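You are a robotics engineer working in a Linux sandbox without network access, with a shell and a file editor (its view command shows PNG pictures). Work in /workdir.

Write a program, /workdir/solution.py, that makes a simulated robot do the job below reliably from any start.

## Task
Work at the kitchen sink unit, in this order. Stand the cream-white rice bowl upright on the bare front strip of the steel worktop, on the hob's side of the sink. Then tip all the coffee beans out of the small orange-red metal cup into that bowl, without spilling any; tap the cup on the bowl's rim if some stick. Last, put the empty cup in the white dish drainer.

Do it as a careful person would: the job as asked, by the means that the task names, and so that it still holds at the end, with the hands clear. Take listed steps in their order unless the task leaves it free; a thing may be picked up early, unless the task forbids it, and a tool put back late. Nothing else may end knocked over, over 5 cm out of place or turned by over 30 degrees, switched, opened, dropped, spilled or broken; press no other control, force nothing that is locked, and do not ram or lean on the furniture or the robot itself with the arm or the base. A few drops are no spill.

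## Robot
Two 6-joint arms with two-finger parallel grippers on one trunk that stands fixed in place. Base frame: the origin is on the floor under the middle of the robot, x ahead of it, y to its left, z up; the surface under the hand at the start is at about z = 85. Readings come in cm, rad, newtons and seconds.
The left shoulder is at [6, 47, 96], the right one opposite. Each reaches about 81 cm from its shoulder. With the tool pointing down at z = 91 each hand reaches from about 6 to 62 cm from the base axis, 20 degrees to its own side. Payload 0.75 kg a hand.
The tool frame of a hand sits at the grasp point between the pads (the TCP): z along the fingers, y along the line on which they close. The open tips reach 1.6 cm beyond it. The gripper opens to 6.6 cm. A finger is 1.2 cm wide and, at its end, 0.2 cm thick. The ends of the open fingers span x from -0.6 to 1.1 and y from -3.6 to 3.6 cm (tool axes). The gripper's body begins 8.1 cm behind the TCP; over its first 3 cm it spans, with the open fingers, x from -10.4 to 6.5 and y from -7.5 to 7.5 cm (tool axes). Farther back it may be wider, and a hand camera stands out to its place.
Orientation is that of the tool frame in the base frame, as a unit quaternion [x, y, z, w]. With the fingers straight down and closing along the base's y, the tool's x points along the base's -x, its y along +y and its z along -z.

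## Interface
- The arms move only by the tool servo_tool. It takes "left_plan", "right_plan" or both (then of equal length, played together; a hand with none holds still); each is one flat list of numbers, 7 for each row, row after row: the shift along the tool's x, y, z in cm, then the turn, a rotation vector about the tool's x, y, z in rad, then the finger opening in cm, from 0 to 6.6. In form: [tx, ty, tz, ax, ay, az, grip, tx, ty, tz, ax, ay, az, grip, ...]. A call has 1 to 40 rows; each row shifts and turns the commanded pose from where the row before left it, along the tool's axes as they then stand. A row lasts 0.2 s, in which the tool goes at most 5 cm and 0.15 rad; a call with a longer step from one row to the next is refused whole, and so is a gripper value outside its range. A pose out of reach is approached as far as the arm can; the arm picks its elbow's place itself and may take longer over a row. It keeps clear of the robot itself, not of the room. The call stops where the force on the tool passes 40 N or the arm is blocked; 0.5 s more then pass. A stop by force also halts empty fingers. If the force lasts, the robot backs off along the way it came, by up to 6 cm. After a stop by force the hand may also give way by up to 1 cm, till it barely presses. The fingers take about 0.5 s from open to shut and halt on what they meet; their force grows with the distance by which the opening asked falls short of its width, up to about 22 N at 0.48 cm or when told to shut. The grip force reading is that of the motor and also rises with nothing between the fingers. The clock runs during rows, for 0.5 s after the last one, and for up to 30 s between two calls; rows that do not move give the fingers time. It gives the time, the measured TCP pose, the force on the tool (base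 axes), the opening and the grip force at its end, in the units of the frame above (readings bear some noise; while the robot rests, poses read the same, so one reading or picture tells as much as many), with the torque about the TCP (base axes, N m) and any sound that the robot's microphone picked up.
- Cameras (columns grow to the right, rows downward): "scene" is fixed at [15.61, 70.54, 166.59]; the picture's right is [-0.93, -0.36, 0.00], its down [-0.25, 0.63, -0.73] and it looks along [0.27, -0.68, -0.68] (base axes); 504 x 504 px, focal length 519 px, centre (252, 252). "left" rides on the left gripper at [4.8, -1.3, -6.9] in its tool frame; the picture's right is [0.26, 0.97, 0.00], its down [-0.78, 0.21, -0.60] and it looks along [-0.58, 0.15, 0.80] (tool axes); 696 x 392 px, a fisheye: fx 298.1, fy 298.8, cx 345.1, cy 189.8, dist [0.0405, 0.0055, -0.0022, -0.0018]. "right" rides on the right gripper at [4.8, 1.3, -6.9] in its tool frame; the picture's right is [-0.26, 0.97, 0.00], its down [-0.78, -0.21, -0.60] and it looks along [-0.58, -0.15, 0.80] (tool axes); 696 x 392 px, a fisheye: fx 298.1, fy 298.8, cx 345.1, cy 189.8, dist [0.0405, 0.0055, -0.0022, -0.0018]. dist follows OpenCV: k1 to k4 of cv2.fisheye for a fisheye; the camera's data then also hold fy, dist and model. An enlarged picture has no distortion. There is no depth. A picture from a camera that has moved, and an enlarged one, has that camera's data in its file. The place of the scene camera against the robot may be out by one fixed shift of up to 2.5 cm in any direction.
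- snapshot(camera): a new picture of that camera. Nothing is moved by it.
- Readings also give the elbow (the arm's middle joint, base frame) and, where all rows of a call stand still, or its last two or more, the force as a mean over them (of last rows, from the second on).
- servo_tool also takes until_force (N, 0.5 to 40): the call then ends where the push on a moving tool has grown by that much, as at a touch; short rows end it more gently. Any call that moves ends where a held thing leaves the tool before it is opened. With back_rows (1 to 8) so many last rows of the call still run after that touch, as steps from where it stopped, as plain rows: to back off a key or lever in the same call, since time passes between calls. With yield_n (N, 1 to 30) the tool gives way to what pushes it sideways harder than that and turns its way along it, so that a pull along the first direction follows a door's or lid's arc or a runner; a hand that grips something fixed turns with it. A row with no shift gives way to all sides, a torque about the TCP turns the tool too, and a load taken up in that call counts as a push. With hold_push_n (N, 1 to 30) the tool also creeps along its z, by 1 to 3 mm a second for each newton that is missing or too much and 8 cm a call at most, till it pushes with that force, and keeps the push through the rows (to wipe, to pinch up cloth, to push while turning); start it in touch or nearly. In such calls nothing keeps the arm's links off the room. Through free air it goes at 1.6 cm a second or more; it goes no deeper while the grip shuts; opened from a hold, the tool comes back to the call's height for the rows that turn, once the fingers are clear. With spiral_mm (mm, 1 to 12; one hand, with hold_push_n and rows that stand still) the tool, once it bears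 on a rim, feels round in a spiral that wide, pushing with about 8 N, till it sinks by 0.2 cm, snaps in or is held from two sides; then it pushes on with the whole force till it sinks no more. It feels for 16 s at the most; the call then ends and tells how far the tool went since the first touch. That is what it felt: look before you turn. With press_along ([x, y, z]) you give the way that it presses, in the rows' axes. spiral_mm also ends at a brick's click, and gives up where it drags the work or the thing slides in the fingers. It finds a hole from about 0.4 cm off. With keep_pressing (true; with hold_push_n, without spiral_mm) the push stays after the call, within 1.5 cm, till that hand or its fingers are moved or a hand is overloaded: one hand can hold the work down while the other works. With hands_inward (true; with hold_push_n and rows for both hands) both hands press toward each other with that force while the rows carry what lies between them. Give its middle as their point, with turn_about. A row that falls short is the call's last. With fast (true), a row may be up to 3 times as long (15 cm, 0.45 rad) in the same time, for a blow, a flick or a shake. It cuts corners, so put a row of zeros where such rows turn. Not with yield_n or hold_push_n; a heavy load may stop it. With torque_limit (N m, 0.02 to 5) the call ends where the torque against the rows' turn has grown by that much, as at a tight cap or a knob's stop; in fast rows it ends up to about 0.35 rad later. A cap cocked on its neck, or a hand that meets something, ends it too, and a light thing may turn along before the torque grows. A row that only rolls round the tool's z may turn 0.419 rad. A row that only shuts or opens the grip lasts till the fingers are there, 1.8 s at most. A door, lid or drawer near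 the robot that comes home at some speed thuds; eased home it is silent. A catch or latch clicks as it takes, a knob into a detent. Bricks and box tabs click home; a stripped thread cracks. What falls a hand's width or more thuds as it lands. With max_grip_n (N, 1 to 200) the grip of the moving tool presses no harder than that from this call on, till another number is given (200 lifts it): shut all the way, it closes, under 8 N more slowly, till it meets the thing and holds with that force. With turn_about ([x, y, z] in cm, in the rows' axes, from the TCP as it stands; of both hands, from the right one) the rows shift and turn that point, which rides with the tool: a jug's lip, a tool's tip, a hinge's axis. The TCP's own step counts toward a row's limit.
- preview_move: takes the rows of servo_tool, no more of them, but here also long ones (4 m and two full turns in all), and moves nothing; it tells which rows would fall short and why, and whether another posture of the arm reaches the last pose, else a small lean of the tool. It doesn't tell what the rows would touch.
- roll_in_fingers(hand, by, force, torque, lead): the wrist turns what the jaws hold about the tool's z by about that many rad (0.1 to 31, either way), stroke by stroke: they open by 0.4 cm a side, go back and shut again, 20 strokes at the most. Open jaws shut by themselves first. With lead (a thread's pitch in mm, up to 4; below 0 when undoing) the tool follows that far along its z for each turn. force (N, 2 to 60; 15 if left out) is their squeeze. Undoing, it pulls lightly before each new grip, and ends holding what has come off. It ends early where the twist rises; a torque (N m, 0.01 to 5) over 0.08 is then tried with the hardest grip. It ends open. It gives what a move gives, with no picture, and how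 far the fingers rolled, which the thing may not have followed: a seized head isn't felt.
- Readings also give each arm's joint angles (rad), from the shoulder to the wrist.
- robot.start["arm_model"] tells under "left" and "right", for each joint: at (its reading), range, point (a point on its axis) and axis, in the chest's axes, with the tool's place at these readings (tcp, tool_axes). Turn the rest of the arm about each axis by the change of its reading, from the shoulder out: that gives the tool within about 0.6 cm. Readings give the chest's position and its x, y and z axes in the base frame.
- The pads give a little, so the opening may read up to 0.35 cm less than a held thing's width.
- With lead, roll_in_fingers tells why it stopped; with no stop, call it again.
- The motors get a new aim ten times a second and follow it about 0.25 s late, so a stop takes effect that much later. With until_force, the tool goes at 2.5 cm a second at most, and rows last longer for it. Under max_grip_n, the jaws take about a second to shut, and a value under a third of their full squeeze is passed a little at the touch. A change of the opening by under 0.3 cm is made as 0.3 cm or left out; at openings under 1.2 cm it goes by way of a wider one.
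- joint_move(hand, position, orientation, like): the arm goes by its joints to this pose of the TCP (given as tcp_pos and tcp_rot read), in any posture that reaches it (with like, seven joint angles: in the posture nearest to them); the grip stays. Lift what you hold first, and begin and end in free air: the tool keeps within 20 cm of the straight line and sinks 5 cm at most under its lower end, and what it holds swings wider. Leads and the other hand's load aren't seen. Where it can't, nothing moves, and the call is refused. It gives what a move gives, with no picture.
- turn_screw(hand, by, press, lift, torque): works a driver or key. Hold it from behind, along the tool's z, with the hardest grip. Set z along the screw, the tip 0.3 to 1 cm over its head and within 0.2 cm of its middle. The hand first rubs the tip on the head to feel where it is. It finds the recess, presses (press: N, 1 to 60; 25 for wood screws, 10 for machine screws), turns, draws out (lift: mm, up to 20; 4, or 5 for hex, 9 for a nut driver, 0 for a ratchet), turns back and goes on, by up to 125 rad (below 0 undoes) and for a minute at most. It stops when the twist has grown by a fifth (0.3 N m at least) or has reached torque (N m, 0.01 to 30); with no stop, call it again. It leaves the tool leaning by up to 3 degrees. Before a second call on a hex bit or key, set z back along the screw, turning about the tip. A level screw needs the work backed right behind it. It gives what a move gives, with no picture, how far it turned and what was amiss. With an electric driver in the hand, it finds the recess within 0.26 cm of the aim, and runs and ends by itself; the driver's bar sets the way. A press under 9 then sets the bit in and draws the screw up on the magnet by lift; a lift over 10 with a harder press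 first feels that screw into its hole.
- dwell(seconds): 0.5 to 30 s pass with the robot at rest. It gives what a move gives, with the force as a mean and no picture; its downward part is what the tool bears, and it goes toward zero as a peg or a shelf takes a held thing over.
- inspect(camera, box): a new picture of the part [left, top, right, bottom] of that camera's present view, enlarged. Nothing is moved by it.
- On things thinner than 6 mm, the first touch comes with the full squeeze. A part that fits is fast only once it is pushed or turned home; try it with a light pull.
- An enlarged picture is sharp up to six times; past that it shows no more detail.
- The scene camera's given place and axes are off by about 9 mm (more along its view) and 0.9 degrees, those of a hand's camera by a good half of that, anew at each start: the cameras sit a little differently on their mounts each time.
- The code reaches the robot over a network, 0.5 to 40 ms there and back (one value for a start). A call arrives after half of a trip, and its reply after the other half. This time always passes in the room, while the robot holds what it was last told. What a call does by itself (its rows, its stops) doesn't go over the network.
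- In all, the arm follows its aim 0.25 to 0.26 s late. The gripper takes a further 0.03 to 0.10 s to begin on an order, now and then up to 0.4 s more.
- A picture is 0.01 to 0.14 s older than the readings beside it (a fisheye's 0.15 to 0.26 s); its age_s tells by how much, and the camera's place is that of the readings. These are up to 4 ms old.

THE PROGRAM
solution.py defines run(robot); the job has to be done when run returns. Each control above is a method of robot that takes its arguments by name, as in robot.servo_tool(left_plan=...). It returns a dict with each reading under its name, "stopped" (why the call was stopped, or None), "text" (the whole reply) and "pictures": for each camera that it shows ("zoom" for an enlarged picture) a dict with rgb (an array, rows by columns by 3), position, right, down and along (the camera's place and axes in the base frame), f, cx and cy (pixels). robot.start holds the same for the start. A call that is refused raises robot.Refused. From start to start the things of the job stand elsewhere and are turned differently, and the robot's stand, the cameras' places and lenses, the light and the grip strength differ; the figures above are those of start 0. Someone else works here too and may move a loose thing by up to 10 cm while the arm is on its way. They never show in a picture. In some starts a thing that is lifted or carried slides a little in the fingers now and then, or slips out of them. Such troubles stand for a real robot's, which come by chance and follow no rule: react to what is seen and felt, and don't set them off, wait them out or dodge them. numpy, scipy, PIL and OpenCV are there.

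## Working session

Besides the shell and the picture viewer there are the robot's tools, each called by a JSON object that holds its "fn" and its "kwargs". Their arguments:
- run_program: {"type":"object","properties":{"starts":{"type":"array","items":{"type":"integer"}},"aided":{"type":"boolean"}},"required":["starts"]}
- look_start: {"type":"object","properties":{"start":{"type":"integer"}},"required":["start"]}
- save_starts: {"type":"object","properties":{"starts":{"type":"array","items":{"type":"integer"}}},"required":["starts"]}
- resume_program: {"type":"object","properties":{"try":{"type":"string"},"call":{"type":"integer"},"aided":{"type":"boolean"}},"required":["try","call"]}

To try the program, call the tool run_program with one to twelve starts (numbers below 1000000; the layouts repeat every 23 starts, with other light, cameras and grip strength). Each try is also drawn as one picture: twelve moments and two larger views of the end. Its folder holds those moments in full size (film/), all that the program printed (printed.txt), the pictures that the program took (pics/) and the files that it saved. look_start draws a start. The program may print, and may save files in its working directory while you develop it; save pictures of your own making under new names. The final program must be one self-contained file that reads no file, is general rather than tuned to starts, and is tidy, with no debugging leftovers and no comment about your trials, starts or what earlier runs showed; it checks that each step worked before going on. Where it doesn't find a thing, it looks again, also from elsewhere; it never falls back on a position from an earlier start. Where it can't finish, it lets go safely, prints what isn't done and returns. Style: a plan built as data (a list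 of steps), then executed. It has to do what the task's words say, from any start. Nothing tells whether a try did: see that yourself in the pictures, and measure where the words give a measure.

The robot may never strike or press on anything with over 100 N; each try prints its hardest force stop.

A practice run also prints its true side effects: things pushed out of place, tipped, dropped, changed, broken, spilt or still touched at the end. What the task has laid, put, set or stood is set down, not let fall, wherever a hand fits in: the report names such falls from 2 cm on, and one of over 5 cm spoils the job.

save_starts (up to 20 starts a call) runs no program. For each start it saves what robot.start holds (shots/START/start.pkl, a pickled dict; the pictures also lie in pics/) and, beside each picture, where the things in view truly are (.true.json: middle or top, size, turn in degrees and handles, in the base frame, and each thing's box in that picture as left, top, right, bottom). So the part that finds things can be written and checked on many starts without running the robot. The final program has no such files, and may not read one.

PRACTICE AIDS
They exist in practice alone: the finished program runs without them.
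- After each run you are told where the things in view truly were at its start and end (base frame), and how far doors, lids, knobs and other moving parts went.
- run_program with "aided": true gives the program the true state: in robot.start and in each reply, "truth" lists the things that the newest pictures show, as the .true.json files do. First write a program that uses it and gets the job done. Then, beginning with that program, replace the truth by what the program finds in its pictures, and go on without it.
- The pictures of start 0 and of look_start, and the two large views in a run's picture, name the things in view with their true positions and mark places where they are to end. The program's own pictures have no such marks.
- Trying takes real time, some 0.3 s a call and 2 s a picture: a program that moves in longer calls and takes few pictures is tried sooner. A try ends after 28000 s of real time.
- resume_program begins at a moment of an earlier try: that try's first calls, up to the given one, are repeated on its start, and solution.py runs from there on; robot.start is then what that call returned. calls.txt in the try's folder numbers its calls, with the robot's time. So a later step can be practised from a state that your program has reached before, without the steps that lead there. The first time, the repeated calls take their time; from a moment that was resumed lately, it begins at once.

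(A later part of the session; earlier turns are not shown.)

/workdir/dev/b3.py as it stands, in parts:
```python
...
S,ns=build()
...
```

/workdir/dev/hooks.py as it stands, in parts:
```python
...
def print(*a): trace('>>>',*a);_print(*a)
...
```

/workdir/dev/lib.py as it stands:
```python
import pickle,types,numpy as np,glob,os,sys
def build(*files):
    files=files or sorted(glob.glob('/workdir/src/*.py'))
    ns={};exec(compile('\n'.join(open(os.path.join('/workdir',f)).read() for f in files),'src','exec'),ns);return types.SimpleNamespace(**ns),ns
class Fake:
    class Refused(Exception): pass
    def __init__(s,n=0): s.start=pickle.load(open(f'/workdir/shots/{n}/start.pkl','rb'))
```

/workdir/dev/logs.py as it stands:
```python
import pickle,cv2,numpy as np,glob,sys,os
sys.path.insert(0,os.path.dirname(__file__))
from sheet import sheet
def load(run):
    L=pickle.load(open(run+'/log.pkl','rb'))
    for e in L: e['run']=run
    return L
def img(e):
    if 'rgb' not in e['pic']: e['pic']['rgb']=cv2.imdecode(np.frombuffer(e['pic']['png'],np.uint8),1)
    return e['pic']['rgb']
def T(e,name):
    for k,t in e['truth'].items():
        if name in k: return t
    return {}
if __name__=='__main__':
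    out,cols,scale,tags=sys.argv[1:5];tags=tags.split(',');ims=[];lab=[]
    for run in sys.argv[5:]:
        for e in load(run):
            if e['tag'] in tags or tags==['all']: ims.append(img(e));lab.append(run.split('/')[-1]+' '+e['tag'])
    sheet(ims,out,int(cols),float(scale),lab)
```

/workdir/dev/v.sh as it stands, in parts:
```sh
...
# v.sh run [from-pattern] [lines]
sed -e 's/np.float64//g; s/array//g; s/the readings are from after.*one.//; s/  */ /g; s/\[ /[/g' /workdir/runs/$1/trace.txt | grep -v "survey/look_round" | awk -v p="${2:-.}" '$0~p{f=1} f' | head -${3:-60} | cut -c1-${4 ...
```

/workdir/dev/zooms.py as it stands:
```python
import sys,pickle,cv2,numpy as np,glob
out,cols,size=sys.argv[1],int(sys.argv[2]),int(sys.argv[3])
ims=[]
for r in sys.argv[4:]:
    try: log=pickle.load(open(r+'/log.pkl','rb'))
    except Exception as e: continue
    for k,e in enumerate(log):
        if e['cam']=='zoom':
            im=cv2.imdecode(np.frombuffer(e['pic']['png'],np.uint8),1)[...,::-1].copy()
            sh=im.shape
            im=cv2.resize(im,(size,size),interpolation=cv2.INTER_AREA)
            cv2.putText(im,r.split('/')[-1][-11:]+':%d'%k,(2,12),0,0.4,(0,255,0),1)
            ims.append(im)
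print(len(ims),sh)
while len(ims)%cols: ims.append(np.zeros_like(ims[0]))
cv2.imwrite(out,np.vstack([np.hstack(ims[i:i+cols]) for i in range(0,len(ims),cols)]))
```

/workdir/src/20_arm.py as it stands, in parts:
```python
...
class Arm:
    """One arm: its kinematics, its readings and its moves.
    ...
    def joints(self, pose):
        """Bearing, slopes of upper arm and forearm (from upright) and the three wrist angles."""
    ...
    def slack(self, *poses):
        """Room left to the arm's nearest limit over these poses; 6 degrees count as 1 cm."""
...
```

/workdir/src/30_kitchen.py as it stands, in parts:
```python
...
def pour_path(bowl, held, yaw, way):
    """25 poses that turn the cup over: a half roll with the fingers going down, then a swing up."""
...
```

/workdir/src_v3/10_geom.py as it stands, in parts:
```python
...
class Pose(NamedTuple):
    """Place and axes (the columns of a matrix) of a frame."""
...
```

{"fn": "run_program", "kwargs": {"starts": [2,14,13,16,6,12,19,10], "aided": true}}

```text
start 2: the program ran to its end; ended at 390 s after 266 calls; force stops 0; side effects: none; picture: runs/021_start2/film.png
truly, at the start (base frame, cm): rice bowl middle [51.0, -7.1, 89.0], turned 0.0 degrees; steel worktop top [32.0, -38.0, 85.0], turned 0.0 degrees; coffee bean cup middle [28.2, -4.4, 87.5], turned 148.0 degrees; dish drainer middle [54.7, -7.3, 90.1], turned 8.0 degrees; induction hob lower button middle [41.7, -43.2, 86.6], slid to -0.0 (shut 0.0, open 0.2); induction hob higher button middle [41.7, -47.2, 86.6], slid to -0.0 (shut 0.0, open 0.2); kitchen tap spout middle [58.8, 24.3, 97.7], turned to 0.0 degrees (shut -35.0, open 35.0); drip tub middle [54.7, -7.3, 89.6], turned 8.0 degrees; induction hob power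 button middle [41.7, -52.2, 86.6], slid to -0.0 (shut 0.0, open 0.2)
truly, at the end (base frame, cm): rice bowl middle [32.7, -38.2, 88.0], turned -81.0 degrees; steel worktop top [32.0, -38.0, 85.0], turned 0.0 degrees; coffee bean cup middle [58.2, -9.4, 88.5], turned 108.0 degrees; dish drainer middle [54.7, -7.3, 90.1], turned 8.0 degrees; induction hob lower button middle [41.7, -43.2, 86.6], slid to -0.0 (shut 0.0, open 0.2); induction hob higher button middle [41.7, -47.2, 86.6], slid to -0.0 (shut 0.0, open 0.2); induction hob power button middle [41.7, -52.2, 86.6], slid to -0.0 (shut 0.0, open 0.2); kitchen tap spout middle [58.8, 24.3, 97.7], turned to 0.0 degrees (shut -35.0, open 35.0); kitchen light switch middle [21.3, -88.3, 122.3], turned to 5.0 degrees (shut -5.0, open 5.0)
truly, parts that move: induction hob lower button slides from 0 (shut) to 2 (open) mm: -0 at the start, -0 to -0 on the way, -0 at the end; induction hob higher button slides from 0 (shut) to 2 (open) mm: -0 at the start, -0 to -0 on the way, -0 at the end; kitchen tap spout turns from -35 (shut) to 35 (open) degrees: 0 at the start, 0 to 0 on the way, 0 at the end; induction hob power button slides from 0 (shut) to 2 (open) mm: -0 at the start, -0 to -0 on the way, -0 at the end; kitchen tap lever turns from 0 (shut) to 25 (open) degrees: -0 at the start, -0 to -0 on the way, -0 at the end; kitchen tap heat collar turns from -40 (shut) to 40 (open) degrees: -0 at the start, -0 to -0 on the way, -0 at the end; kitchen light switch turns from -5 (shut) to 5 (open) degrees: 5 at the start, 5 to 5 on the way, 5 at the end; towel ring turns from 0 (shut) to 90 (open) degrees: -0 at the start, -0 to -0 on the way, -0 at the end
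scenario 13
Trouble, trying to take the bowl: the left arm has no way to move the bowl.
The job is done.

start 14: the program ran to its end; ended at 283 s after 216 calls; force stops 0; side effects: none; picture: runs/021_start14/film.png
truly, at the start (base frame, cm): rice bowl middle [51.0, -2.1, 89.0], turned 0.0 degrees; steel worktop top [32.0, -33.0, 85.0], turned 0.0 degrees; coffee bean cup middle [27.8, -5.9, 87.7], turned -127.0 degrees; dish drainer middle [54.7, -2.3, 90.1], turned 8.0 degrees; induction hob lower button middle [41.7, -38.2, 86.6], slid to -0.0 (shut 0.0, open 0.2); kitchen tap spout middle [58.8, 29.3, 97.7], turned to 0.0 degrees (shut -35.0, open 35.0); induction hob higher button middle [41.7, -42.2, 86.6], slid to -0.0 (shut 0.0, open 0.2); induction hob power button middle [41.7, -47.2, 86.6], slid to -0.0 (shut 0.0, open 0.2); drip tub middle [54.7, -2.3, 89.6], turned 8.0 degrees
truly, at the end (base frame, cm): rice bowl middle [31.9, -33.6, 88.0], turned -88.0 degrees; steel worktop top [32.0, -33.0, 85.0], turned 0.0 degrees; coffee bean cup middle [59.0, -3.0, 88.6], turned -162.0 degrees; dish drainer middle [54.8, -2.3, 90.1], turned 8.0 degrees; induction hob higher button middle [41.7, -42.2, 86.6], slid to -0.0 (shut 0.0, open 0.2); induction hob power button middle [41.7, -47.2, 86.6], slid to -0.0 (shut 0.0, open 0.2); induction hob lower button middle [41.7, -38.2, 86.6], slid to -0.0 (shut 0.0, open 0.2); kitchen light switch middle [21.3, -83.3, 122.3], turned to 5.0 degrees (shut -5.0, open 5.0); kitchen tap spout middle [58.8, 29.3, 97.7], turned to 0.0 degrees (shut -35.0, open 35.0)
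truly, parts that move: induction hob lower button slides from 0 (shut) to 2 (open) mm: -0 at the start, -0 to -0 on the way, -0 at the end; kitchen tap spout turns from -35 (shut) to 35 (open) degrees: 0 at the start, 0 to 0 on the way, 0 at the end; induction hob higher button slides from 0 (shut) to 2 (open) mm: -0 at the start, -0 to -0 on the way, -0 at the end; induction hob power button slides from 0 (shut) to 2 (open) mm: -0 at the start, -0 to -0 on the way, -0 at the end; kitchen tap lever turns from 0 (shut) to 25 (open) degrees: -0 at the start, -0 to -0 on the way, -0 at the end; kitchen tap heat collar turns from -40 (shut) to 40 (open) degrees: -0 at the start, -0 to -0 on the way, -0 at the end; window crescent latch turns from 0 (shut) to 170 (open) degrees: -0 at the start, -0 to -0 on the way, -0 at the end; kitchen light switch turns from -5 (shut) to 5 (open) degrees: 5 at the start, 5 to 5 on the way, 5 at the end
scenario 1
Trouble, trying to take the bowl: the bowl is not between the fingers.
The job is done.

start 13: the program ran to its end; ended at 720 s after 487 calls; force stops 0; side effects: none; picture: runs/021_start13/film.png
truly, at the start (base frame, cm): rice bowl middle [51.0, 17.9, 89.0], turned 0.0 degrees; steel worktop top [32.0, -13.0, 85.0], turned 0.0 degrees; coffee bean cup middle [27.2, 19.8, 87.7], turned 137.0 degrees; dish drainer middle [54.7, 17.7, 90.1], turned 8.0 degrees; kitchen light switch middle [21.3, -63.3, 122.3], turned to 5.0 degrees (shut -5.0, open 5.0); induction hob power button middle [41.7, -27.2, 86.6], slid to -0.0 (shut 0.0, open 0.2); induction hob higher button middle [41.7, -22.2, 86.6], slid to -0.0 (shut 0.0, open 0.2); induction hob lower button middle [41.7, -18.2, 86.6], slid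 to -0.0 (shut 0.0, open 0.2); drip tub middle [54.7, 17.7, 89.6], turned 8.0 degrees
truly, at the end (base frame, cm): rice bowl middle [33.8, -2.5, 88.0], turned -45.0 degrees; steel worktop top [32.0, -13.0, 85.0], turned 0.0 degrees; coffee bean cup middle [60.3, 15.3, 88.5], turned 107.0 degrees; dish drainer middle [54.7, 17.7, 90.1], turned 8.0 degrees; kitchen light switch middle [21.3, -63.3, 122.3], turned to 5.0 degrees (shut -5.0, open 5.0); induction hob power button middle [41.7, -27.2, 86.6], slid to -0.0 (shut 0.0, open 0.2); kitchen tap spout middle [58.8, 49.3, 97.7], turned to 0.0 degrees (shut -35.0, open 35.0); induction hob higher button middle [41.7, -22.2, 86.6], slid to -0.0 (shut 0.0, open 0.2); induction hob lower button middle [41.7, -18.2, 86.6], slid to -0.0 (shut 0.0, open 0.2)
truly, parts that move: kitchen light switch turns from -5 (shut) to 5 (open) degrees: 5 at the start, 5 to 5 on the way, 5 at the end; induction hob power button slides from 0 (shut) to 2 (open) mm: -0 at the start, -0 to -0 on the way, -0 at the end; induction hob higher button slides from 0 (shut) to 2 (open) mm: -0 at the start, -0 to -0 on the way, -0 at the end; induction hob lower button slides from 0 (shut) to 2 (open) mm: -0 at the start, -0 to -0 on the way, -0 at the end; kitchen tap spout turns from -35 (shut) to 35 (open) degrees: 0 at the start, 0 to 0 on the way, 0 at the end; window crescent latch turns from 0 (shut) to 170 (open) degrees: -0 at the start, -0 to -0 on the way, -0 at the end; kitchen tap lever turns from 0 (shut) to 25 (open) degrees: -0 at the start, -0 to -0 on the way, -0 at the end; kitchen tap heat collar turns from -40 (shut) to 40 (open) degrees: -0 at the start, -0 to -0 on the way, -0 at the end
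scenario 1
Trouble, trying to take the bowl: the right arm has no way to move the bowl.
Trouble, trying to take the bowl: the bowl is not between the fingers.
Trouble, trying to get the last bean out of the cup: the left arm was stopped: out of reach.
Trouble, trying to get the last bean out of the cup: the left arm was stopped: out of reach.
Trouble, trying to get the last bean out of the cup: the cup has shifted too far in the fingers.
Trouble, trying to get the last bean out of the cup: the cup cannot be poured as it is held.
Not done: get the last bean out of the cup.

start 16: the program ran to its end; ended at 310 s after 225 calls; force stops 0; side effects: none; picture: runs/021_start16/film.png
truly, at the start (base frame, cm): rice bowl middle [51.0, -2.1, 89.0], turned 0.0 degrees; steel worktop top [32.0, -33.0, 85.0], turned 0.0 degrees; coffee bean cup middle [28.1, -14.6, 87.5], turned -8.0 degrees; dish drainer middle [54.7, -2.3, 90.1], turned 8.0 degrees; induction hob lower button middle [41.7, -38.2, 86.6], slid to -0.0 (shut 0.0, open 0.2); kitchen tap spout middle [58.8, 29.3, 97.7], turned to 0.0 degrees (shut -35.0, open 35.0); induction hob higher button middle [41.7, -42.2, 86.6], slid to -0.0 (shut 0.0, open 0.2); induction hob power button middle [41.7, -47.2, 86.6], slid to -0.0 (shut 0.0, open 0.2); drip tub middle [54.7, -2.3, 89.6], turned 8.0 degrees
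truly, at the end (base frame, cm): rice bowl middle [32.2, -36.0, 88.0], turned -51.0 degrees; steel worktop top [32.0, -33.0, 85.0], turned 0.0 degrees; coffee bean cup middle [57.9, -3.3, 88.6], turned -35.0 degrees; dish drainer middle [54.7, -2.3, 90.1], turned 8.0 degrees; induction hob higher button middle [41.7, -42.2, 86.6], slid to -0.0 (shut 0.0, open 0.2); induction hob power button middle [41.7, -47.2, 86.6], slid to -0.0 (shut 0.0, open 0.2); induction hob lower button middle [41.7, -38.2, 86.6], slid to -0.0 (shut 0.0, open 0.2); kitchen light switch middle [21.3, -83.3, 122.3], turned to 5.0 degrees (shut -5.0, open 5.0); kitchen tap spout middle [58.8, 29.3, 97.7], turned to 0.0 degrees (shut -35.0, open 35.0)
truly, parts that move: induction hob lower button slides from 0 (shut) to 2 (open) mm: -0 at the start, -0 to -0 on the way, -0 at the end; kitchen tap spout turns from -35 (shut) to 35 (open) degrees: 0 at the start, 0 to 0 on the way, 0 at the end; induction hob higher button slides from 0 (shut) to 2 (open) mm: -0 at the start, -0 to -0 on the way, -0 at the end; induction hob power button slides from 0 (shut) to 2 (open) mm: -0 at the start, -0 to -0 on the way, -0 at the end; kitchen tap lever turns from 0 (shut) to 25 (open) degrees: -0 at the start, -0 to -0 on the way, -0 at the end; window crescent latch turns from 0 (shut) to 170 (open) degrees: -0 at the start, -0 to -0 on the way, -0 at the end; kitchen tap heat collar turns from -40 (shut) to 40 (open) degrees: -0 at the start, -0 to -0 on the way, -0 at the end; kitchen light switch turns from -5 (shut) to 5 (open) degrees: 5 at the start, 5 to 5 on the way, 5 at the end
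scenario 12
Trouble, trying to take the cup: the cup is not between the fingers.
The job is done.

start 6: the program ran to its end; ended at 352 s after 246 calls; force stops 0; side effects: none; picture: runs/021_start6/film.png
truly, at the start (base frame, cm): rice bowl middle [56.0, -7.1, 89.0], turned 0.0 degrees; steel worktop top [37.0, -38.0, 85.0], turned 0.0 degrees; coffee bean cup middle [32.7, -1.5, 87.7], turned -11.0 degrees; dish drainer middle [59.7, -7.3, 90.1], turned 8.0 degrees; induction hob lower button middle [46.7, -43.2, 86.6], slid to -0.0 (shut 0.0, open 0.2); drip tub middle [59.7, -7.3, 89.6], turned 8.0 degrees; kitchen tap spout middle [63.8, 24.3, 97.7], turned to 0.0 degrees (shut -35.0, open 35.0); induction hob higher button middle [46.7, -47.2, 86.6], slid to -0.0 (shut 0.0, open 0.2)
truly, at the end (base frame, cm): rice bowl middle [37.5, -37.7, 88.0], turned 1.0 degrees; steel worktop top [37.0, -38.0, 85.0], turned 0.0 degrees; coffee bean cup middle [64.7, -5.3, 88.6], turned -16.0 degrees; dish drainer middle [59.7, -7.3, 90.1], turned 8.0 degrees; induction hob lower button middle [46.7, -43.2, 86.6], slid to -0.0 (shut 0.0, open 0.2); induction hob higher button middle [46.7, -47.2, 86.6], slid to -0.0 (shut 0.0, open 0.2); induction hob power button middle [46.7, -52.2, 86.6], slid to -0.0 (shut 0.0, open 0.2)
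truly, parts that move: induction hob lower button slides from 0 (shut) to 2 (open) mm: -0 at the start, -0 to -0 on the way, -0 at the end; kitchen tap spout turns from -35 (shut) to 35 (open) degrees: 0 at the start, 0 to 0 on the way, 0 at the end; induction hob higher button slides from 0 (shut) to 2 (open) mm: -0 at the start, -0 to -0 on the way, -0 at the end; induction hob power button slides from 0 (shut) to 2 (open) mm: -0 at the start, -0 to -0 on the way, -0 at the end; kitchen tap lever turns from 0 (shut) to 25 (open) degrees: -0 at the start, -0 to -0 on the way, -0 at the end; kitchen tap heat collar turns from -40 (shut) to 40 (open) degrees: -0 at the start, -0 to -0 on the way, -0 at the end; window crescent latch turns from 0 (shut) to 170 (open) degrees: -0 at the start, -0 to -0 on the way, -0 at the end
scenario 6
The job is done.

start 12: the program ran to its end; ended at 524 s after 346 calls; force stops 0; side effects: bean cup tipped; bean cup was dropped, not set down; picture: runs/021_start12/film.png
truly, at the start (base frame, cm): rice bowl middle [51.0, 2.9, 89.0], turned 0.0 degrees; steel worktop top [32.0, -28.0, 85.0], turned 0.0 degrees; coffee bean cup middle [28.1, -7.5, 87.5], turned 140.0 degrees; dish drainer middle [54.7, 2.7, 90.1], turned 8.0 degrees; induction hob lower button middle [41.7, -33.2, 86.6], slid to -0.0 (shut 0.0, open 0.2); drip tub middle [54.7, 2.7, 89.6], turned 8.0 degrees; induction hob higher button middle [41.7, -37.2, 86.6], slid to -0.0 (shut 0.0, open 0.2); kitchen tap spout middle [58.8, 34.3, 97.7], turned to 0.0 degrees (shut -35.0, open 35.0); induction hob power button middle [41.7, -42.2, 86.6], slid to -0.0 (shut 0.0, open 0.2)
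truly, at the end (base frame, cm): rice bowl middle [33.1, -28.3, 88.0], turned -31.0 degrees; steel worktop top [32.0, -28.0, 85.0], turned 0.0 degrees; coffee bean cup middle [29.0, -21.0, 87.5], turned -133.0 degrees; dish drainer middle [54.7, 2.7, 90.1], turned 8.0 degrees; induction hob power button middle [41.7, -42.2, 86.6], slid to -0.0 (shut 0.0, open 0.2); induction hob higher button middle [41.7, -37.2, 86.6], slid to -0.0 (shut 0.0, open 0.2); kitchen light switch middle [21.3, -78.3, 122.3], turned to 5.0 degrees (shut -5.0, open 5.0); induction hob lower button middle [41.7, -33.2, 86.6], slid to -0.0 (shut 0.0, open 0.2); kitchen tap spout middle [58.8, 34.3, 97.7], turned to 0.0 degrees (shut -35.0, open 35.0)
truly, parts that move: induction hob lower button slides from 0 (shut) to 2 (open) mm: -0 at the start, -0 to -0 on the way, -0 at the end; induction hob higher button slides from 0 (shut) to 2 (open) mm: -0 at the start, -0 to -0 on the way, -0 at the end; kitchen tap spout turns from -35 (shut) to 35 (open) degrees: 0 at the start, 0 to 0 on the way, 0 at the end; induction hob power button slides from 0 (shut) to 2 (open) mm: -0 at the start, -0 to -0 on the way, -0 at the end; kitchen tap lever turns from 0 (shut) to 25 (open) degrees: -0 at the start, -0 to -0 on the way, -0 at the end; kitchen light switch turns from -5 (shut) to 5 (open) degrees: 5 at the start, 5 to 5 on the way, 5 at the end; kitchen tap heat collar turns from -40 (shut) to 40 (open) degrees: -0 at the start, -0 to -0 on the way, -0 at the end; window crescent latch turns from 0 (shut) to 170 (open) degrees: -0 at the start, -0 to -0 on the way, -0 at the end
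scenario 4
Trouble, trying to get the last bean out of the cup: the cup has shifted too far in the fingers.
Trouble, trying to put the cup in the drainer: the cup is not between the fingers.
Trouble, trying to take the cup: the right arm has no way to grip the cup.
Trouble, trying to take the cup: the left arm has no way to grip the cup.
Trouble, trying to take the cup: the right arm has no way to grip the cup.
Not done: take the cup; put the cup in the drainer; see the beans in the bowl.

start 19: the program ran to its end; ended at 386 s after 296 calls; force stops 0; side effects: none; picture: runs/021_start19/film.png
truly, at the start (base frame, cm): rice bowl middle [51.0, -2.1, 89.0], turned 0.0 degrees; steel worktop top [32.0, -33.0, 85.0], turned 0.0 degrees; coffee bean cup middle [26.8, -18.7, 87.8], turned 86.0 degrees; dish drainer middle [54.7, -2.3, 90.1], turned 8.0 degrees; induction hob lower button middle [41.7, -38.2, 86.6], slid to -0.0 (shut 0.0, open 0.2); kitchen tap spout middle [58.8, 29.3, 97.7], turned to 0.0 degrees (shut -35.0, open 35.0); induction hob higher button middle [41.7, -42.2, 86.6], slid to -0.0 (shut 0.0, open 0.2); drip tub middle [54.7, -2.3, 89.6], turned 8.0 degrees; induction hob power button middle [41.7, -47.2, 86.6], slid to -0.0 (shut 0.0, open 0.2)
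truly, at the end (base frame, cm): rice bowl middle [32.4, -38.8, 88.0], turned -81.0 degrees; steel worktop top [32.0, -33.0, 85.0], turned 0.0 degrees; coffee bean cup middle [60.5, 0.0, 88.6], turned 163.0 degrees; dish drainer middle [54.7, -2.3, 90.1], turned 8.0 degrees; induction hob power button middle [41.7, -47.2, 86.6], slid to -0.0 (shut 0.0, open 0.2); induction hob higher button middle [41.7, -42.2, 86.6], slid to -0.0 (shut 0.0, open 0.2); induction hob lower button middle [41.7, -38.2, 86.6], slid to -0.0 (shut 0.0, open 0.2); kitchen light switch middle [21.3, -83.3, 122.3], turned to 5.0 degrees (shut -5.0, open 5.0); kitchen tap spout middle [58.8, 29.3, 97.7], turned to 0.0 degrees (shut -35.0, open 35.0)
truly, parts that move: induction hob lower button slides from 0 (shut) to 2 (open) mm: -0 at the start, -0 to -0 on the way, -0 at the end; kitchen tap spout turns from -35 (shut) to 35 (open) degrees: 0 at the start, 0 to 0 on the way, 0 at the end; induction hob higher button slides from 0 (shut) to 2 (open) mm: -0 at the start, -0 to -0 on the way, -0 at the end; induction hob power button slides from 0 (shut) to 2 (open) mm: -0 at the start, -0 to -0 on the way, -0 at the end; kitchen tap lever turns from 0 (shut) to 25 (open) degrees: -0 at the start, -0 to -0 on the way, -0 at the end; kitchen tap heat collar turns from -40 (shut) to 40 (open) degrees: -0 at the start, -0 to -0 on the way, -0 at the end; window crescent latch turns from 0 (shut) to 170 (open) degrees: -0 at the start, -0 to -0 on the way, -0 at the end; kitchen light switch turns from -5 (shut) to 5 (open) degrees: 5 at the start, 5 to 5 on the way, 5 at the end
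scenario 14
Trouble, trying to tip the beans into the bowl: the cup has shifted too far in the fingers.
Trouble, trying to get the last bean out of the cup: the cup has shifted too far in the fingers.
The job is done.

start 10: the program ran to its end; ended at 387 s after 279 calls; force stops 0; side effects: none; picture: runs/021_start10/film.png
truly, at the start (base frame, cm): rice bowl middle [51.0, 2.9, 89.0], turned 0.0 degrees; steel worktop top [32.0, -28.0, 85.0], turned 0.0 degrees; coffee bean cup middle [29.3, 6.6, 87.5], turned -16.0 degrees; dish drainer middle [54.7, 2.7, 90.1], turned 8.0 degrees; induction hob lower button middle [41.7, -33.2, 86.6], slid to -0.0 (shut 0.0, open 0.2); drip tub middle [54.7, 2.7, 89.6], turned 8.0 degrees; induction hob higher button middle [41.7, -37.2, 86.6], slid to -0.0 (shut 0.0, open 0.2); kitchen tap spout middle [58.8, 34.3, 97.7], turned to 0.0 degrees (shut -35.0, open 35.0); induction hob power button middle [41.7, -42.2, 86.6], slid to -0.0 (shut 0.0, open 0.2)
truly, at the end (base frame, cm): rice bowl middle [32.2, -28.0, 88.0], turned -34.0 degrees; steel worktop top [32.0, -28.0, 85.0], turned 0.0 degrees; coffee bean cup middle [57.6, 4.9, 88.6], turned -19.0 degrees; dish drainer middle [54.7, 2.7, 90.1], turned 8.0 degrees; induction hob power button middle [41.7, -42.2, 86.6], slid to -0.0 (shut 0.0, open 0.2); induction hob higher button middle [41.7, -37.2, 86.6], slid to -0.0 (shut 0.0, open 0.2); induction hob lower button middle [41.7, -33.2, 86.6], slid to -0.0 (shut 0.0, open 0.2); kitchen light switch middle [21.3, -78.3, 122.3], turned to 5.0 degrees (shut -5.0, open 5.0)
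truly, parts that move: induction hob lower button slides from 0 (shut) to 2 (open) mm: -0 at the start, -0 to -0 on the way, -0 at the end; induction hob higher button slides from 0 (shut) to 2 (open) mm: -0 at the start, -0 to -0 on the way, -0 at the end; kitchen tap spout turns from -35 (shut) to 35 (open) degrees: 0 at the start, 0 to 0 on the way, 0 at the end; induction hob power button slides from 0 (shut) to 2 (open) mm: -0 at the start, -0 to -0 on the way, -0 at the end; kitchen tap lever turns from 0 (shut) to 25 (open) degrees: -0 at the start, -0 to -0 on the way, -0 at the end; kitchen tap heat collar turns from -40 (shut) to 40 (open) degrees: -0 at the start, -0 to -0 on the way, -0 at the end; window crescent latch turns from 0 (shut) to 170 (open) degrees: -0 at the start, -0 to -0 on the way, -0 at the end; kitchen light switch turns from -5 (shut) to 5 (open) degrees: 5 at the start, 5 to 5 on the way, 5 at the end
scenario 8
Trouble, trying to take the bowl: the bowl is no longer where it was.
Trouble, trying to take the cup: the cup is no longer where it was.
The job is done.
```

```bash
cd /workdir && sed -e 's/np.float64//g; s/array//g; s/the readings are from after.*one.//; s/  */ /g; s/\[ /[/g' runs/021_start13/trace.txt | awk '/empty_cup/{f=1} f' | grep -E ">>>|HELD|BEANS|stopped|reach|PLAN|NOTE|zoom|beans_in_cup" | head -70 | cut -c1-420; grep -c BEANS_IN_CUP runs/021*/trace.txt; grep BEANS_IN_CUP runs/021*/trace.txt | grep True
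```

```text
 HELD cup [-0.36 -0.02 -1.08] lean 40 tilt 2 mid [35.05 -1.9 95.46] true [33.8, -2.5, 95.4] 2
210 l 322.4 empty_cup/beans_in_cup/travel/move p [35.53 -1.95 100.68] -goal [0.06 -0.15 -2.32] F [3. -6. -6.] gap 5.28 B [33.8, -2.5, 88.0] 0 C [33.9, -2.6, 99.1] 3
211 l 325.1 empty_cup/beans_in_cup/travel/move p [33.49 9.26 101.08] -goal [-0.01 -0.26 -1.26] F [4. -17. -2.] gap 5.28 B [33.8, -2.5, 88.0] 0 C [32.7, 9.7, 100.0] 47
212 r 328.9 empty_cup/beans_in_cup/travel/move p [34. -7.54 115.6 ] -goal [-0.14 -0.23 -0.51] F [-11. -9. -7.] gap 6.6 B [33.8, -2.5, 88.0] 0 C [32.6, 9.7, 100.0] 47
213 r 329.8 empty_cup/beans_in_cup p [34.01 -7.53 115.62] -goal [-0.13 -0.22 -0.49] F [-10. -9. -6.] gap 6.6 B [33.8, -2.5, 88.0] 0 C [32.6, 9.7, 100.0] 47
214 PIC 46 empty_cup/beans_in_cup
215 PIC 47 empty_cup/beans_in_cup
 BEANS_IN_CUP True
216 r 333.8 empty_cup/beans_in_cup/park/travel/move p [24.45 -43.92 116.06] -goal [0.45 0.08 0.06] F [9. 3. 9.] gap 6.6 B [33.8, -2.5, 88.0] 0 C [32.6, 9.7, 100.1] 47
 PLAN pour left 0.1s (0, 1)
 NOTE bowl [35.31 -1.68 91.17] tilt 2 true [33.8, -2.5, 88.0]
 HELD cup [-0.63 -0.05 -1.59] lean 39 tilt 25 mid [35.82 10.9 99.34] true [34.9, 10.2, 99.2] 24
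 PLAN pour left 0.1s (-40, -1)
 HELD cup [-0.72 -0.06 -1.55] lean 39 tilt 1 mid [35.31 -1.52 97.54] true [34.1, -2.2, 97.4] 0
 HELD cup [-0.62 -0.02 -1.62] lean 38 tilt 40 mid [33.97 -4.63 95.81] true [32.6, -5.3, 95.6] 40
237 l 358.9 empty_cup/pour/track p [36.75 -3.51 96. ] -goal [-0.11 -0.1 -0.02] F [-16. 27. -8.] gap 5.15 ['left hand out of reach, approached as far as the arm can: row 3 (row 3: joint 6 at its end (1 is at the shoulder); short by 0.0 cm and 0.087 rad)'] B [33.8, -2.5, 88.0] 0 C [35.8, -5.2, 95.6] 46
238 l 359.8 empty_cup/pour/move p [36.9 -3.46 96.14] -goal [1.18 -1.48 -2. ] F [-16. 27. -8.] gap 5.15 ['left hand out of reach, approached as far as the arm can: row 1 (row 1: joint 6 at its end (1 is at the shoulder); short by 0.4 cm and 0.087 rad)'] B [33.8, -2.5, 88.0] 0 C [36.0, -5.1, 95.7] 46
>>> Trouble, trying to get the last bean out of the cup: the left arm was stopped: out of reach.
 HELD cup [-0.69 -0.03 -1.56] lean 38 tilt 47 mid [37.43 -4.25 95.8 ] true [36.0, -5.1, 95.7] 46
241 l 363.2 empty_cup/beans_in_cup/travel/move p [36.24 -2.24 99.83] -goal [-0.66 1.22 -3.17] F [11. -20. 0.] gap 5.15 B [33.8, -2.5, 88.0] 0 C [35.3, -3.9, 99.4] 44
242 l 370.0 empty_cup/beans_in_cup/travel/move p [33.95 9.83 100.94] -goal [0.08 -0.03 -1.11] F [3. -16. -3.] gap 5.02 B [33.8, -2.5, 88.0] 0 C [32.7, 9.6, 100.6] 53
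243 r 373.7 empty_cup/beans_in_cup/travel/move p [34.15 -9.46 113.35] -goal [-0.02 -0.14 0.25] F [3. 0. 7.] gap 6.6 B [33.8, -2.5, 88.0] 0 C [32.6, 9.7, 100.6] 53
244 r 374.7 empty_cup/beans_in_cup p [34.16 -9.45 113.32] -goal [-0.02 -0.13 0.22] F [2. -0. 6.] gap 6.6 B [33.8, -2.5, 88.0] 0 C [32.6, 9.7, 100.6] 53
245 PIC 53 empty_cup/beans_in_cup
246 PIC 54 empty_cup/beans_in_cup
 BEANS_IN_CUP True
247 r 378.7 empty_cup/beans_in_cup/park/travel/move p [24.36 -43.89 116.05] -goal [0.36 0.11 0.05] F [10. 0. 8.] gap 6.6 B [33.8, -2.5, 88.0] 0 C [32.6, 9.7, 100.7] 53
 PLAN pour left 0.1s (-40, -1)
 NOTE bowl [35.03 -1.86 90.96] tilt 0 true [33.8, -2.5, 88.0]
 HELD cup [-1. -0.01 -2.02] lean 38 tilt 20 mid [24.79 -6.21 101.34] true [23.4, -6.7, 101.2] 19
 PLAN pour left 0.1s (0, 1)
 HELD cup [-0.9 0.01 -2.04] lean 37 tilt 1 mid [34.89 -1.83 97.42] true [33.6, -2.5, 97.3] 1
 HELD cup [-0.98 -0.05 -2.05] lean 38 tilt 40 mid [35.91 0.99 96.21] true [34.7, 0.3, 96.1] 39
 HELD cup [-1.18 -0.06 -2.43] lean 38 tilt 47 mid [38.28 -1.76 95.82] true [37.0, -2.7, 95.8] 46
 HELD cup [-1.09 -0.02 -2.47] lean 37 tilt 79 mid [38.2 -1.87 94.53] true [36.9, -2.7, 94.4] 80
 HELD cup [-1.09 -0.02 -2.5 ] lean 37 tilt 114 mid [36.92 -1.88 96.01] true [35.7, -2.7, 96.0] 115
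 PLAN tap left 0.0s (([41.19, -1.88, 93. ]), '0/55')
 HELD cup [-1.09 -0.05 -2.55] lean 36 tilt 2 mid [35.03 -1.9 96.58] true [33.8, -2.6, 96.4] 1
299 l 454.5 empty_cup/beans_in_cup/travel/move p [35.67 -1.9 100.89] -goal [0.17 -0.05 -2.11] F [-1. 2. -8.] gap 4.92 B [33.8, -2.5, 88.0] 0 C [33.8, -2.6, 100.9] 1
300 l 456.6 empty_cup/beans_in_cup/travel/move p [34.51 9.88 100.37] -goal [-0.02 -0.11 -0.77] F [3. -12. -0.] gap 4.92 B [33.8, -2.5, 88.0] 0 C [32.9, 9.4, 100.2] 38
301 r 460.8 empty_cup/beans_in_cup/travel/move p [32.86 -5.41 118.03] -goal [-0.28 -0.32 -0.5 ] F [-11. -12. -9.] gap 6.6 B [33.8, -2.5, 88.0] 0 C [32.9, 9.4, 100.2] 39
302 r 461.7 empty_cup/beans_in_cup p [32.88 -5.37 118.12] -goal [-0.26 -0.28 -0.41] F [-11. -11. -9.] gap 6.6 B [33.8, -2.5, 88.0] 0 C [32.9, 9.4, 100.2] 39
303 PIC 63 empty_cup/beans_in_cup
304 PIC 64 empty_cup/beans_in_cup
 BEANS_IN_CUP True
305 r 466.2 empty_cup/beans_in_cup/park/travel/move p [24.45 -43.92 115.96] -goal [0.45 0.08 -0.04] F [10. 2. 9.] gap 6.6 B [33.8, -2.5, 88.0] 0 C [32.8, 9.4, 100.2] 39
 PLAN pour left 0.1s (10, 1)
 NOTE bowl [35.24 -1.62 91.29] tilt 3 true [33.8, -2.5, 88.0]
 HELD cup [-1.03 -0.05 -2.47] lean 38 tilt 27 mid [34.24 10.43 101.35] true [33.3, 9.8, 101.2] 27
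 PLAN pour left 0.1s (-40, -1)
 HELD cup [-1.07 -0.04 -2.47] lean 37 tilt 1 mid [35.41 -1.47 98.15] true [34.2, -2.2, 98.1] 1
 HELD cup [-1.09 -0.05 -2.55] lean 36 tilt 38 mid [34.14 -4.38 95.92] true [32.8, -5.1, 95.8] 40
326 l 491.5 empty_cup/pour/track p [37.05 -4.05 95.24] -goal [-0.08 -0.21 -0.12] F [1. -2. 3.] gap 4.92 ['left hand out of reach, approached as far as the arm can: row 3 (row 3: joint 6 at its end (1 is at the shoulder); short by 0.1 cm and 0.087 rad)'] B [33.8, -2.5, 88.0] 0 C [35.8, -5.2, 95.6] 46
327 l 492.2 empty_cup/pour/move p [37.09 -4.01 95.24] -goal [1.28 -1.97 -2.08] F [-1. 1. 1.] gap 4.92 ['left hand out of reach, approached as far as the arm can: row 1 (row 1: joint 6 at its end (1 is at the shoulder); short by 0.5 cm and 0.087 rad)'] B [33.8, -2.5, 88.0] 0 C [35.9, -5.1, 95.6] 46
>>> Trouble, trying to get the last bean out of the cup: the left arm was stopped: out of reach.
 HELD cup [-1.23 -0.09 -2.32] lean 39 tilt 47 mid [37.32 -4.26 95.62] true [35.9, -5.1, 95.6] 46
330 l 495.9 empty_cup/beans_in_cup/travel/move p [36.06 -2.07 99.48] -goal [-1.02 1.94 -3.52] F [1. -3. -7.] gap 4.92 B [33.8, -2.5, 88.0] 0 C [34.9, -3.2, 99.9] 43
331 l 502.0 empty_cup/beans_in_cup/travel/move p [34.25 10.53 100.77] -goal [0.09 0.08 -0.56] F [3. -13. -1.] gap 4.62 B [33.8, -2.5, 88.0] 0 C [31.9, 9.3, 101.5] 45
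332 r 505.8 empty_cup/beans_in_cup/travel/move p [33.89 -7.59 115.66] -goal [-0.24 -0.28 -0.45] F [-12. -10. -7.] gap 6.6 B [33.8, -2.5, 88.0] 0 C [31.9, 9.4, 101.4] 45
333 r 506.7 empty_cup/beans_in_cup p [33.9 -7.57 115.69] -goal [-0.23 -0.26 -0.42] F [-11. -10. -7.] gap 6.6 B [33.8, -2.5, 88.0] 0 C [31.9, 9.4, 101.4] 45
334 PIC 70 empty_cup/beans_in_cup
335 PIC 71 empty_cup/beans_in_cup
 BEANS_IN_CUP True
336 r 510.8 empty_cup/beans_in_cup/park/travel/move p [24.34 -43.92 116. ] -goal [0.34 0.08 -0. ] F [7. 0. 7.] gap 6.6 B [33.8, -2.5, 88.0] 0 C [31.9, 9.4, 101.4] 45
 PLAN pour left 0.1s (-40, -1)
 NOTE bowl [35.04 -1.87 90.96] tilt 0 true [33.8, -2.5, 88.0]
 HELD cup [-2. -0.04 -4.03] lean 41 tilt 22 mid [24.72 -5.87 103.93] true [23.4, -6.4, 103.7] 21
 HELD cup [-2.16 -0.05 -4.22] lean 42 tilt 1 mid [25.61 18.05 101.87] true [24.8, 17.7, 101.6] 1
>>> Trouble, trying to get the last bean out of the cup: the cup has shifted too far in the fingers.
 NOTE cup [28.11 19.77 90.64] tilt 3 true [27.0, 19.3, 87.7]
runs/021_start10/trace.txt:2
runs/021_start12/trace.txt:1
runs/021_start13/trace.txt:5
runs/021_start14/trace.txt:1
runs/021_start16/trace.txt:1
runs/021_start19/trace.txt:1
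runs/021_start2/trace.txt:1
runs/021_start6/trace.txt:1
runs/021_start10/trace.txt:      BEANS_IN_CUP True
runs/021_start13/trace.txt:      BEANS_IN_CUP True
runs/021_start13/trace.txt:      BEANS_IN_CUP True
runs/021_start13/trace.txt:      BEANS_IN_CUP True
runs/021_start13/trace.txt:      BEANS_IN_CUP True
runs/021_start13/trace.txt:      BEANS_IN_CUP True
```

```bash
cd /workdir && python3 dev/zooms.py /tmp/s.png 6 270 runs/021_start*
```

```text
13 (696, 696, 3)
```

View /tmp/s.png

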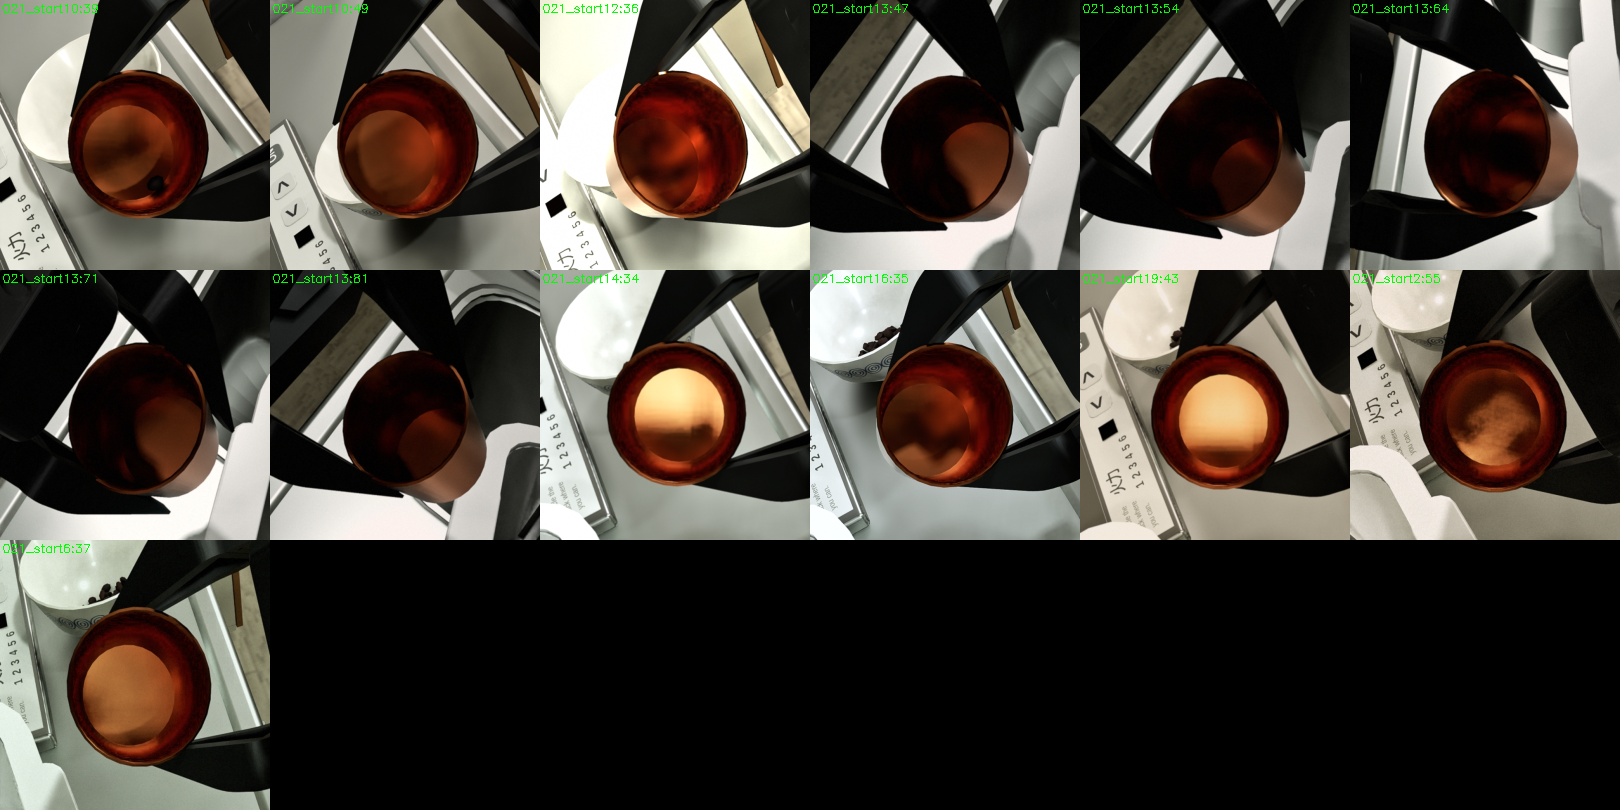

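```bash
cd /workdir && grep -E "HELD cup|PLAN (pour|cup_grasp)" runs/021_start13/trace.txt | sed -e 's/np.float64//g; s/array//g; s/  */ /g' | tail -42 | head -16; grep -E "HELD cup" runs/021_start10/trace.txt | sed -e 's/  */ /g' | head -14; cd dev; python3 - <<'E'
from b3 import *
import json
st=Fake().start
print(st['arm_model']['left']['range'])
L=load('/workdir/runs/021_start13');e=L[52];print(e['tag'])
a=S.Arm(Fake(),'left');a.offsets=e['arms']['left']['offsets'];print(a.offsets)
held=S.Pose(*e['held']);bowl=S.Pose(*e['at']['bowl'])
for p in S.pour_path(bowl,held,-40,-1): print(a.joints(p)-a.offsets,'%.1f'%a.slack(p))
E
```

```text
 HELD cup [-0.36 -0.02 -1.08] lean 40 tilt 2 mid [34.87 -2.04 95.32] true [33.7, -2.7, 95.2] 2
 HELD cup [-0.4 -0.06 -1.08] lean 40 tilt 42 mid [36.01 1.12 95.88] true [34.9, 0.4, 95.8] 42
 HELD cup [-0.41 -0.03 -1.08] lean 40 tilt 49 mid [38.53 -1.98 95.41] true [37.2, -2.9, 95.3] 49
 HELD cup [-0.38 -0.03 -1.09] lean 40 tilt 82 mid [38.22 -1.9 94.47] true [36.9, -2.8, 94.3] 82
 HELD cup [-0.36 -0.02 -1.08] lean 40 tilt 2 mid [35.05 -1.9 95.46] true [33.8, -2.5, 95.4] 2
 PLAN pour left 0.1s (0, 1)
 HELD cup [-0.63 -0.05 -1.59] lean 39 tilt 25 mid [35.82 10.9 99.34] true [34.9, 10.2, 99.2] 24
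 PLAN pour left 0.1s (-40, -1)
 HELD cup [-0.72 -0.06 -1.55] lean 39 tilt 1 mid [35.31 -1.52 97.54] true [34.1, -2.2, 97.4] 0
 HELD cup [-0.62 -0.02 -1.62] lean 38 tilt 40 mid [33.97 -4.63 95.81] true [32.6, -5.3, 95.6] 40
 HELD cup [-0.69 -0.03 -1.56] lean 38 tilt 47 mid [37.43 -4.25 95.8 ] true [36.0, -5.1, 95.7] 46
 PLAN pour left 0.1s (-40, -1)
 HELD cup [-1. -0.01 -2.02] lean 38 tilt 20 mid [ 24.79 -6.21 101.34] true [23.4, -6.7, 101.2] 19
 PLAN pour left 0.1s (0, 1)
 HELD cup [-0.9 0.01 -2.04] lean 37 tilt 1 mid [34.89 -1.83 97.42] true [33.6, -2.5, 97.3] 1
 HELD cup [-0.98 -0.05 -2.05] lean 38 tilt 40 mid [35.91 0.99 96.21] true [34.7, 0.3, 96.1] 39
 HELD cup [-1.44 0.03 -0.95] lean 53 tilt 2 mid [29.7 5.97 88.29] true [29.1, 6.3, 88.3] 2
 HELD cup [-1.47 -0.07 -0.85] lean 54 tilt 26 mid [ 28.8 -18.21 99.72] true [28.3, -17.7, 100.0] 25
 HELD cup [-1.46 -0.02 -0.9 ] lean 53 tilt 4 mid [ 32.36 -27.91 97.5 ] true [32.0, -27.4, 97.7] 3
 HELD cup [-1.41 -0.01 -1.05] lean 52 tilt 53 mid [ 32.41 -31.73 95.22] true [32.3, -31.2, 95.4] 54
 HELD cup [-1.46 0.01 -0.84] lean 54 tilt 66 mid [ 35.6 -29.27 94.71] true [35.4, -28.6, 95.1] 65
 HELD cup [-1.47 -0. -0.81] lean 54 tilt 97 mid [ 35.18 -29.03 94.71] true [34.8, -28.4, 95.1] 97
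 HELD cup [-1.4 -0.02 -0.96] lean 53 tilt 3 mid [ 32.44 -28.02 96.85] true [32.1, -27.5, 97.1] 3
 HELD cup [-1.46 -0.05 -0.83] lean 54 tilt 26 mid [ 28.74 -18.11 99.64] true [28.2, -17.6, 99.9] 25
 HELD cup [-1.45 -0.08 -0.88] lean 54 tilt 4 mid [ 32.43 -28.02 97.53] true [32.1, -27.4, 97.8] 3
 HELD cup [-1.39 -0. -1.06] lean 52 tilt 53 mid [ 32.37 -31.83 95.15] true [32.2, -31.3, 95.4] 55
 HELD cup [-1.44 -0.04 -0.84] lean 55 tilt 66 mid [ 35.55 -29.06 94.67] true [35.3, -28.5, 95.0] 65
 HELD cup [-1.46 0. -0.82] lean 55 tilt 98 mid [ 35.17 -29.12 94.76] true [34.8, -28.5, 95.1] 97
 HELD cup [-1.43 -0.04 -0.91] lean 54 tilt 128 mid [ 33.17 -28.79 95.2 ] true [32.9, -28.2, 95.4] 129
 HELD cup [-1.43 -0.06 -0.88] lean 54 tilt 3 mid [ 32.59 -27.92 97.01] true [32.2, -27.4, 97.2] 3
[[-3.05433, 3.05433], [-1.81514, 1.22173], [0.0, 0.0], [0.03491, 3.10669], [-3.05433, 3.05433], [-1.8326, 2.19911], [-3.05433, 3.05433]]
empty_cup/check_cup_hold/check_grip
[ 0.    0.01 -0.1   3.39 -0.84 -2.41]
[-63.73  34.58 108.06  19.61  39.88 -35.01] 4.6
[-63.83  36.36 104.43  13.9   47.66 -45.06] 5.9
[-63.74  38.95 100.83   9.6   55.65 -56.54] 6.0
[-63.43  42.32  97.13   6.17  63.9  -68.87] 6.1
[-63.22  45.    94.68   4.61  68.79 -82.68] 5.0
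[-62.84  48.    92.04   3.16  73.88 -96.51] 3.8
[ -62.33   51.36   89.11    1.83   79.28 -110.4 ] 2.6
[ -61.9    53.59   87.24    1.27   82.15 -124.73] 2.0
[ -61.39   55.82   85.32    0.73   85.07 -139.01] 1.4
[ -60.82   58.     83.38    0.21   88.03 -153.29] 0.9
[ -60.27   59.34   82.19   -0.1    89.77 -167.66] 0.1
[-59.71  60.32  81.24  -0.39  91.28 177.94] -1.7
[-59.16  60.81  80.71  -0.68  92.38 163.51] 0.3
[-59.83  53.16  88.39   1.45  79.28 162.16] 1.0
[-60.61  47.6   94.31   4.08  68.07 160.04] 1.3
[-61.37  43.64  99.22   7.45  58.02 157.07] 1.8
[-62.11  40.71 103.71  12.01  48.65 152.83] 2.5
[-62.86  38.5  108.1   18.6   39.82 146.44] 3.6
[-63.62  36.97 112.48  28.75  31.83 136.41] 3.3
[-64.36  35.84 116.33  44.09  25.8  121.18] 2.3
[-65.06  35.15 119.93  65.66  22.58  99.7 ] 1.8
[-65.72  35.02 123.53  89.98  23.09  75.45] 1.8
[-66.4   35.32 127.28 110.08  27.2   55.31] 2.5
[-67.02  36.16 131.08 123.56  33.61  41.73] 3.6
[-67.56  37.59 134.83 132.24  41.16  32.93] 4.6
```

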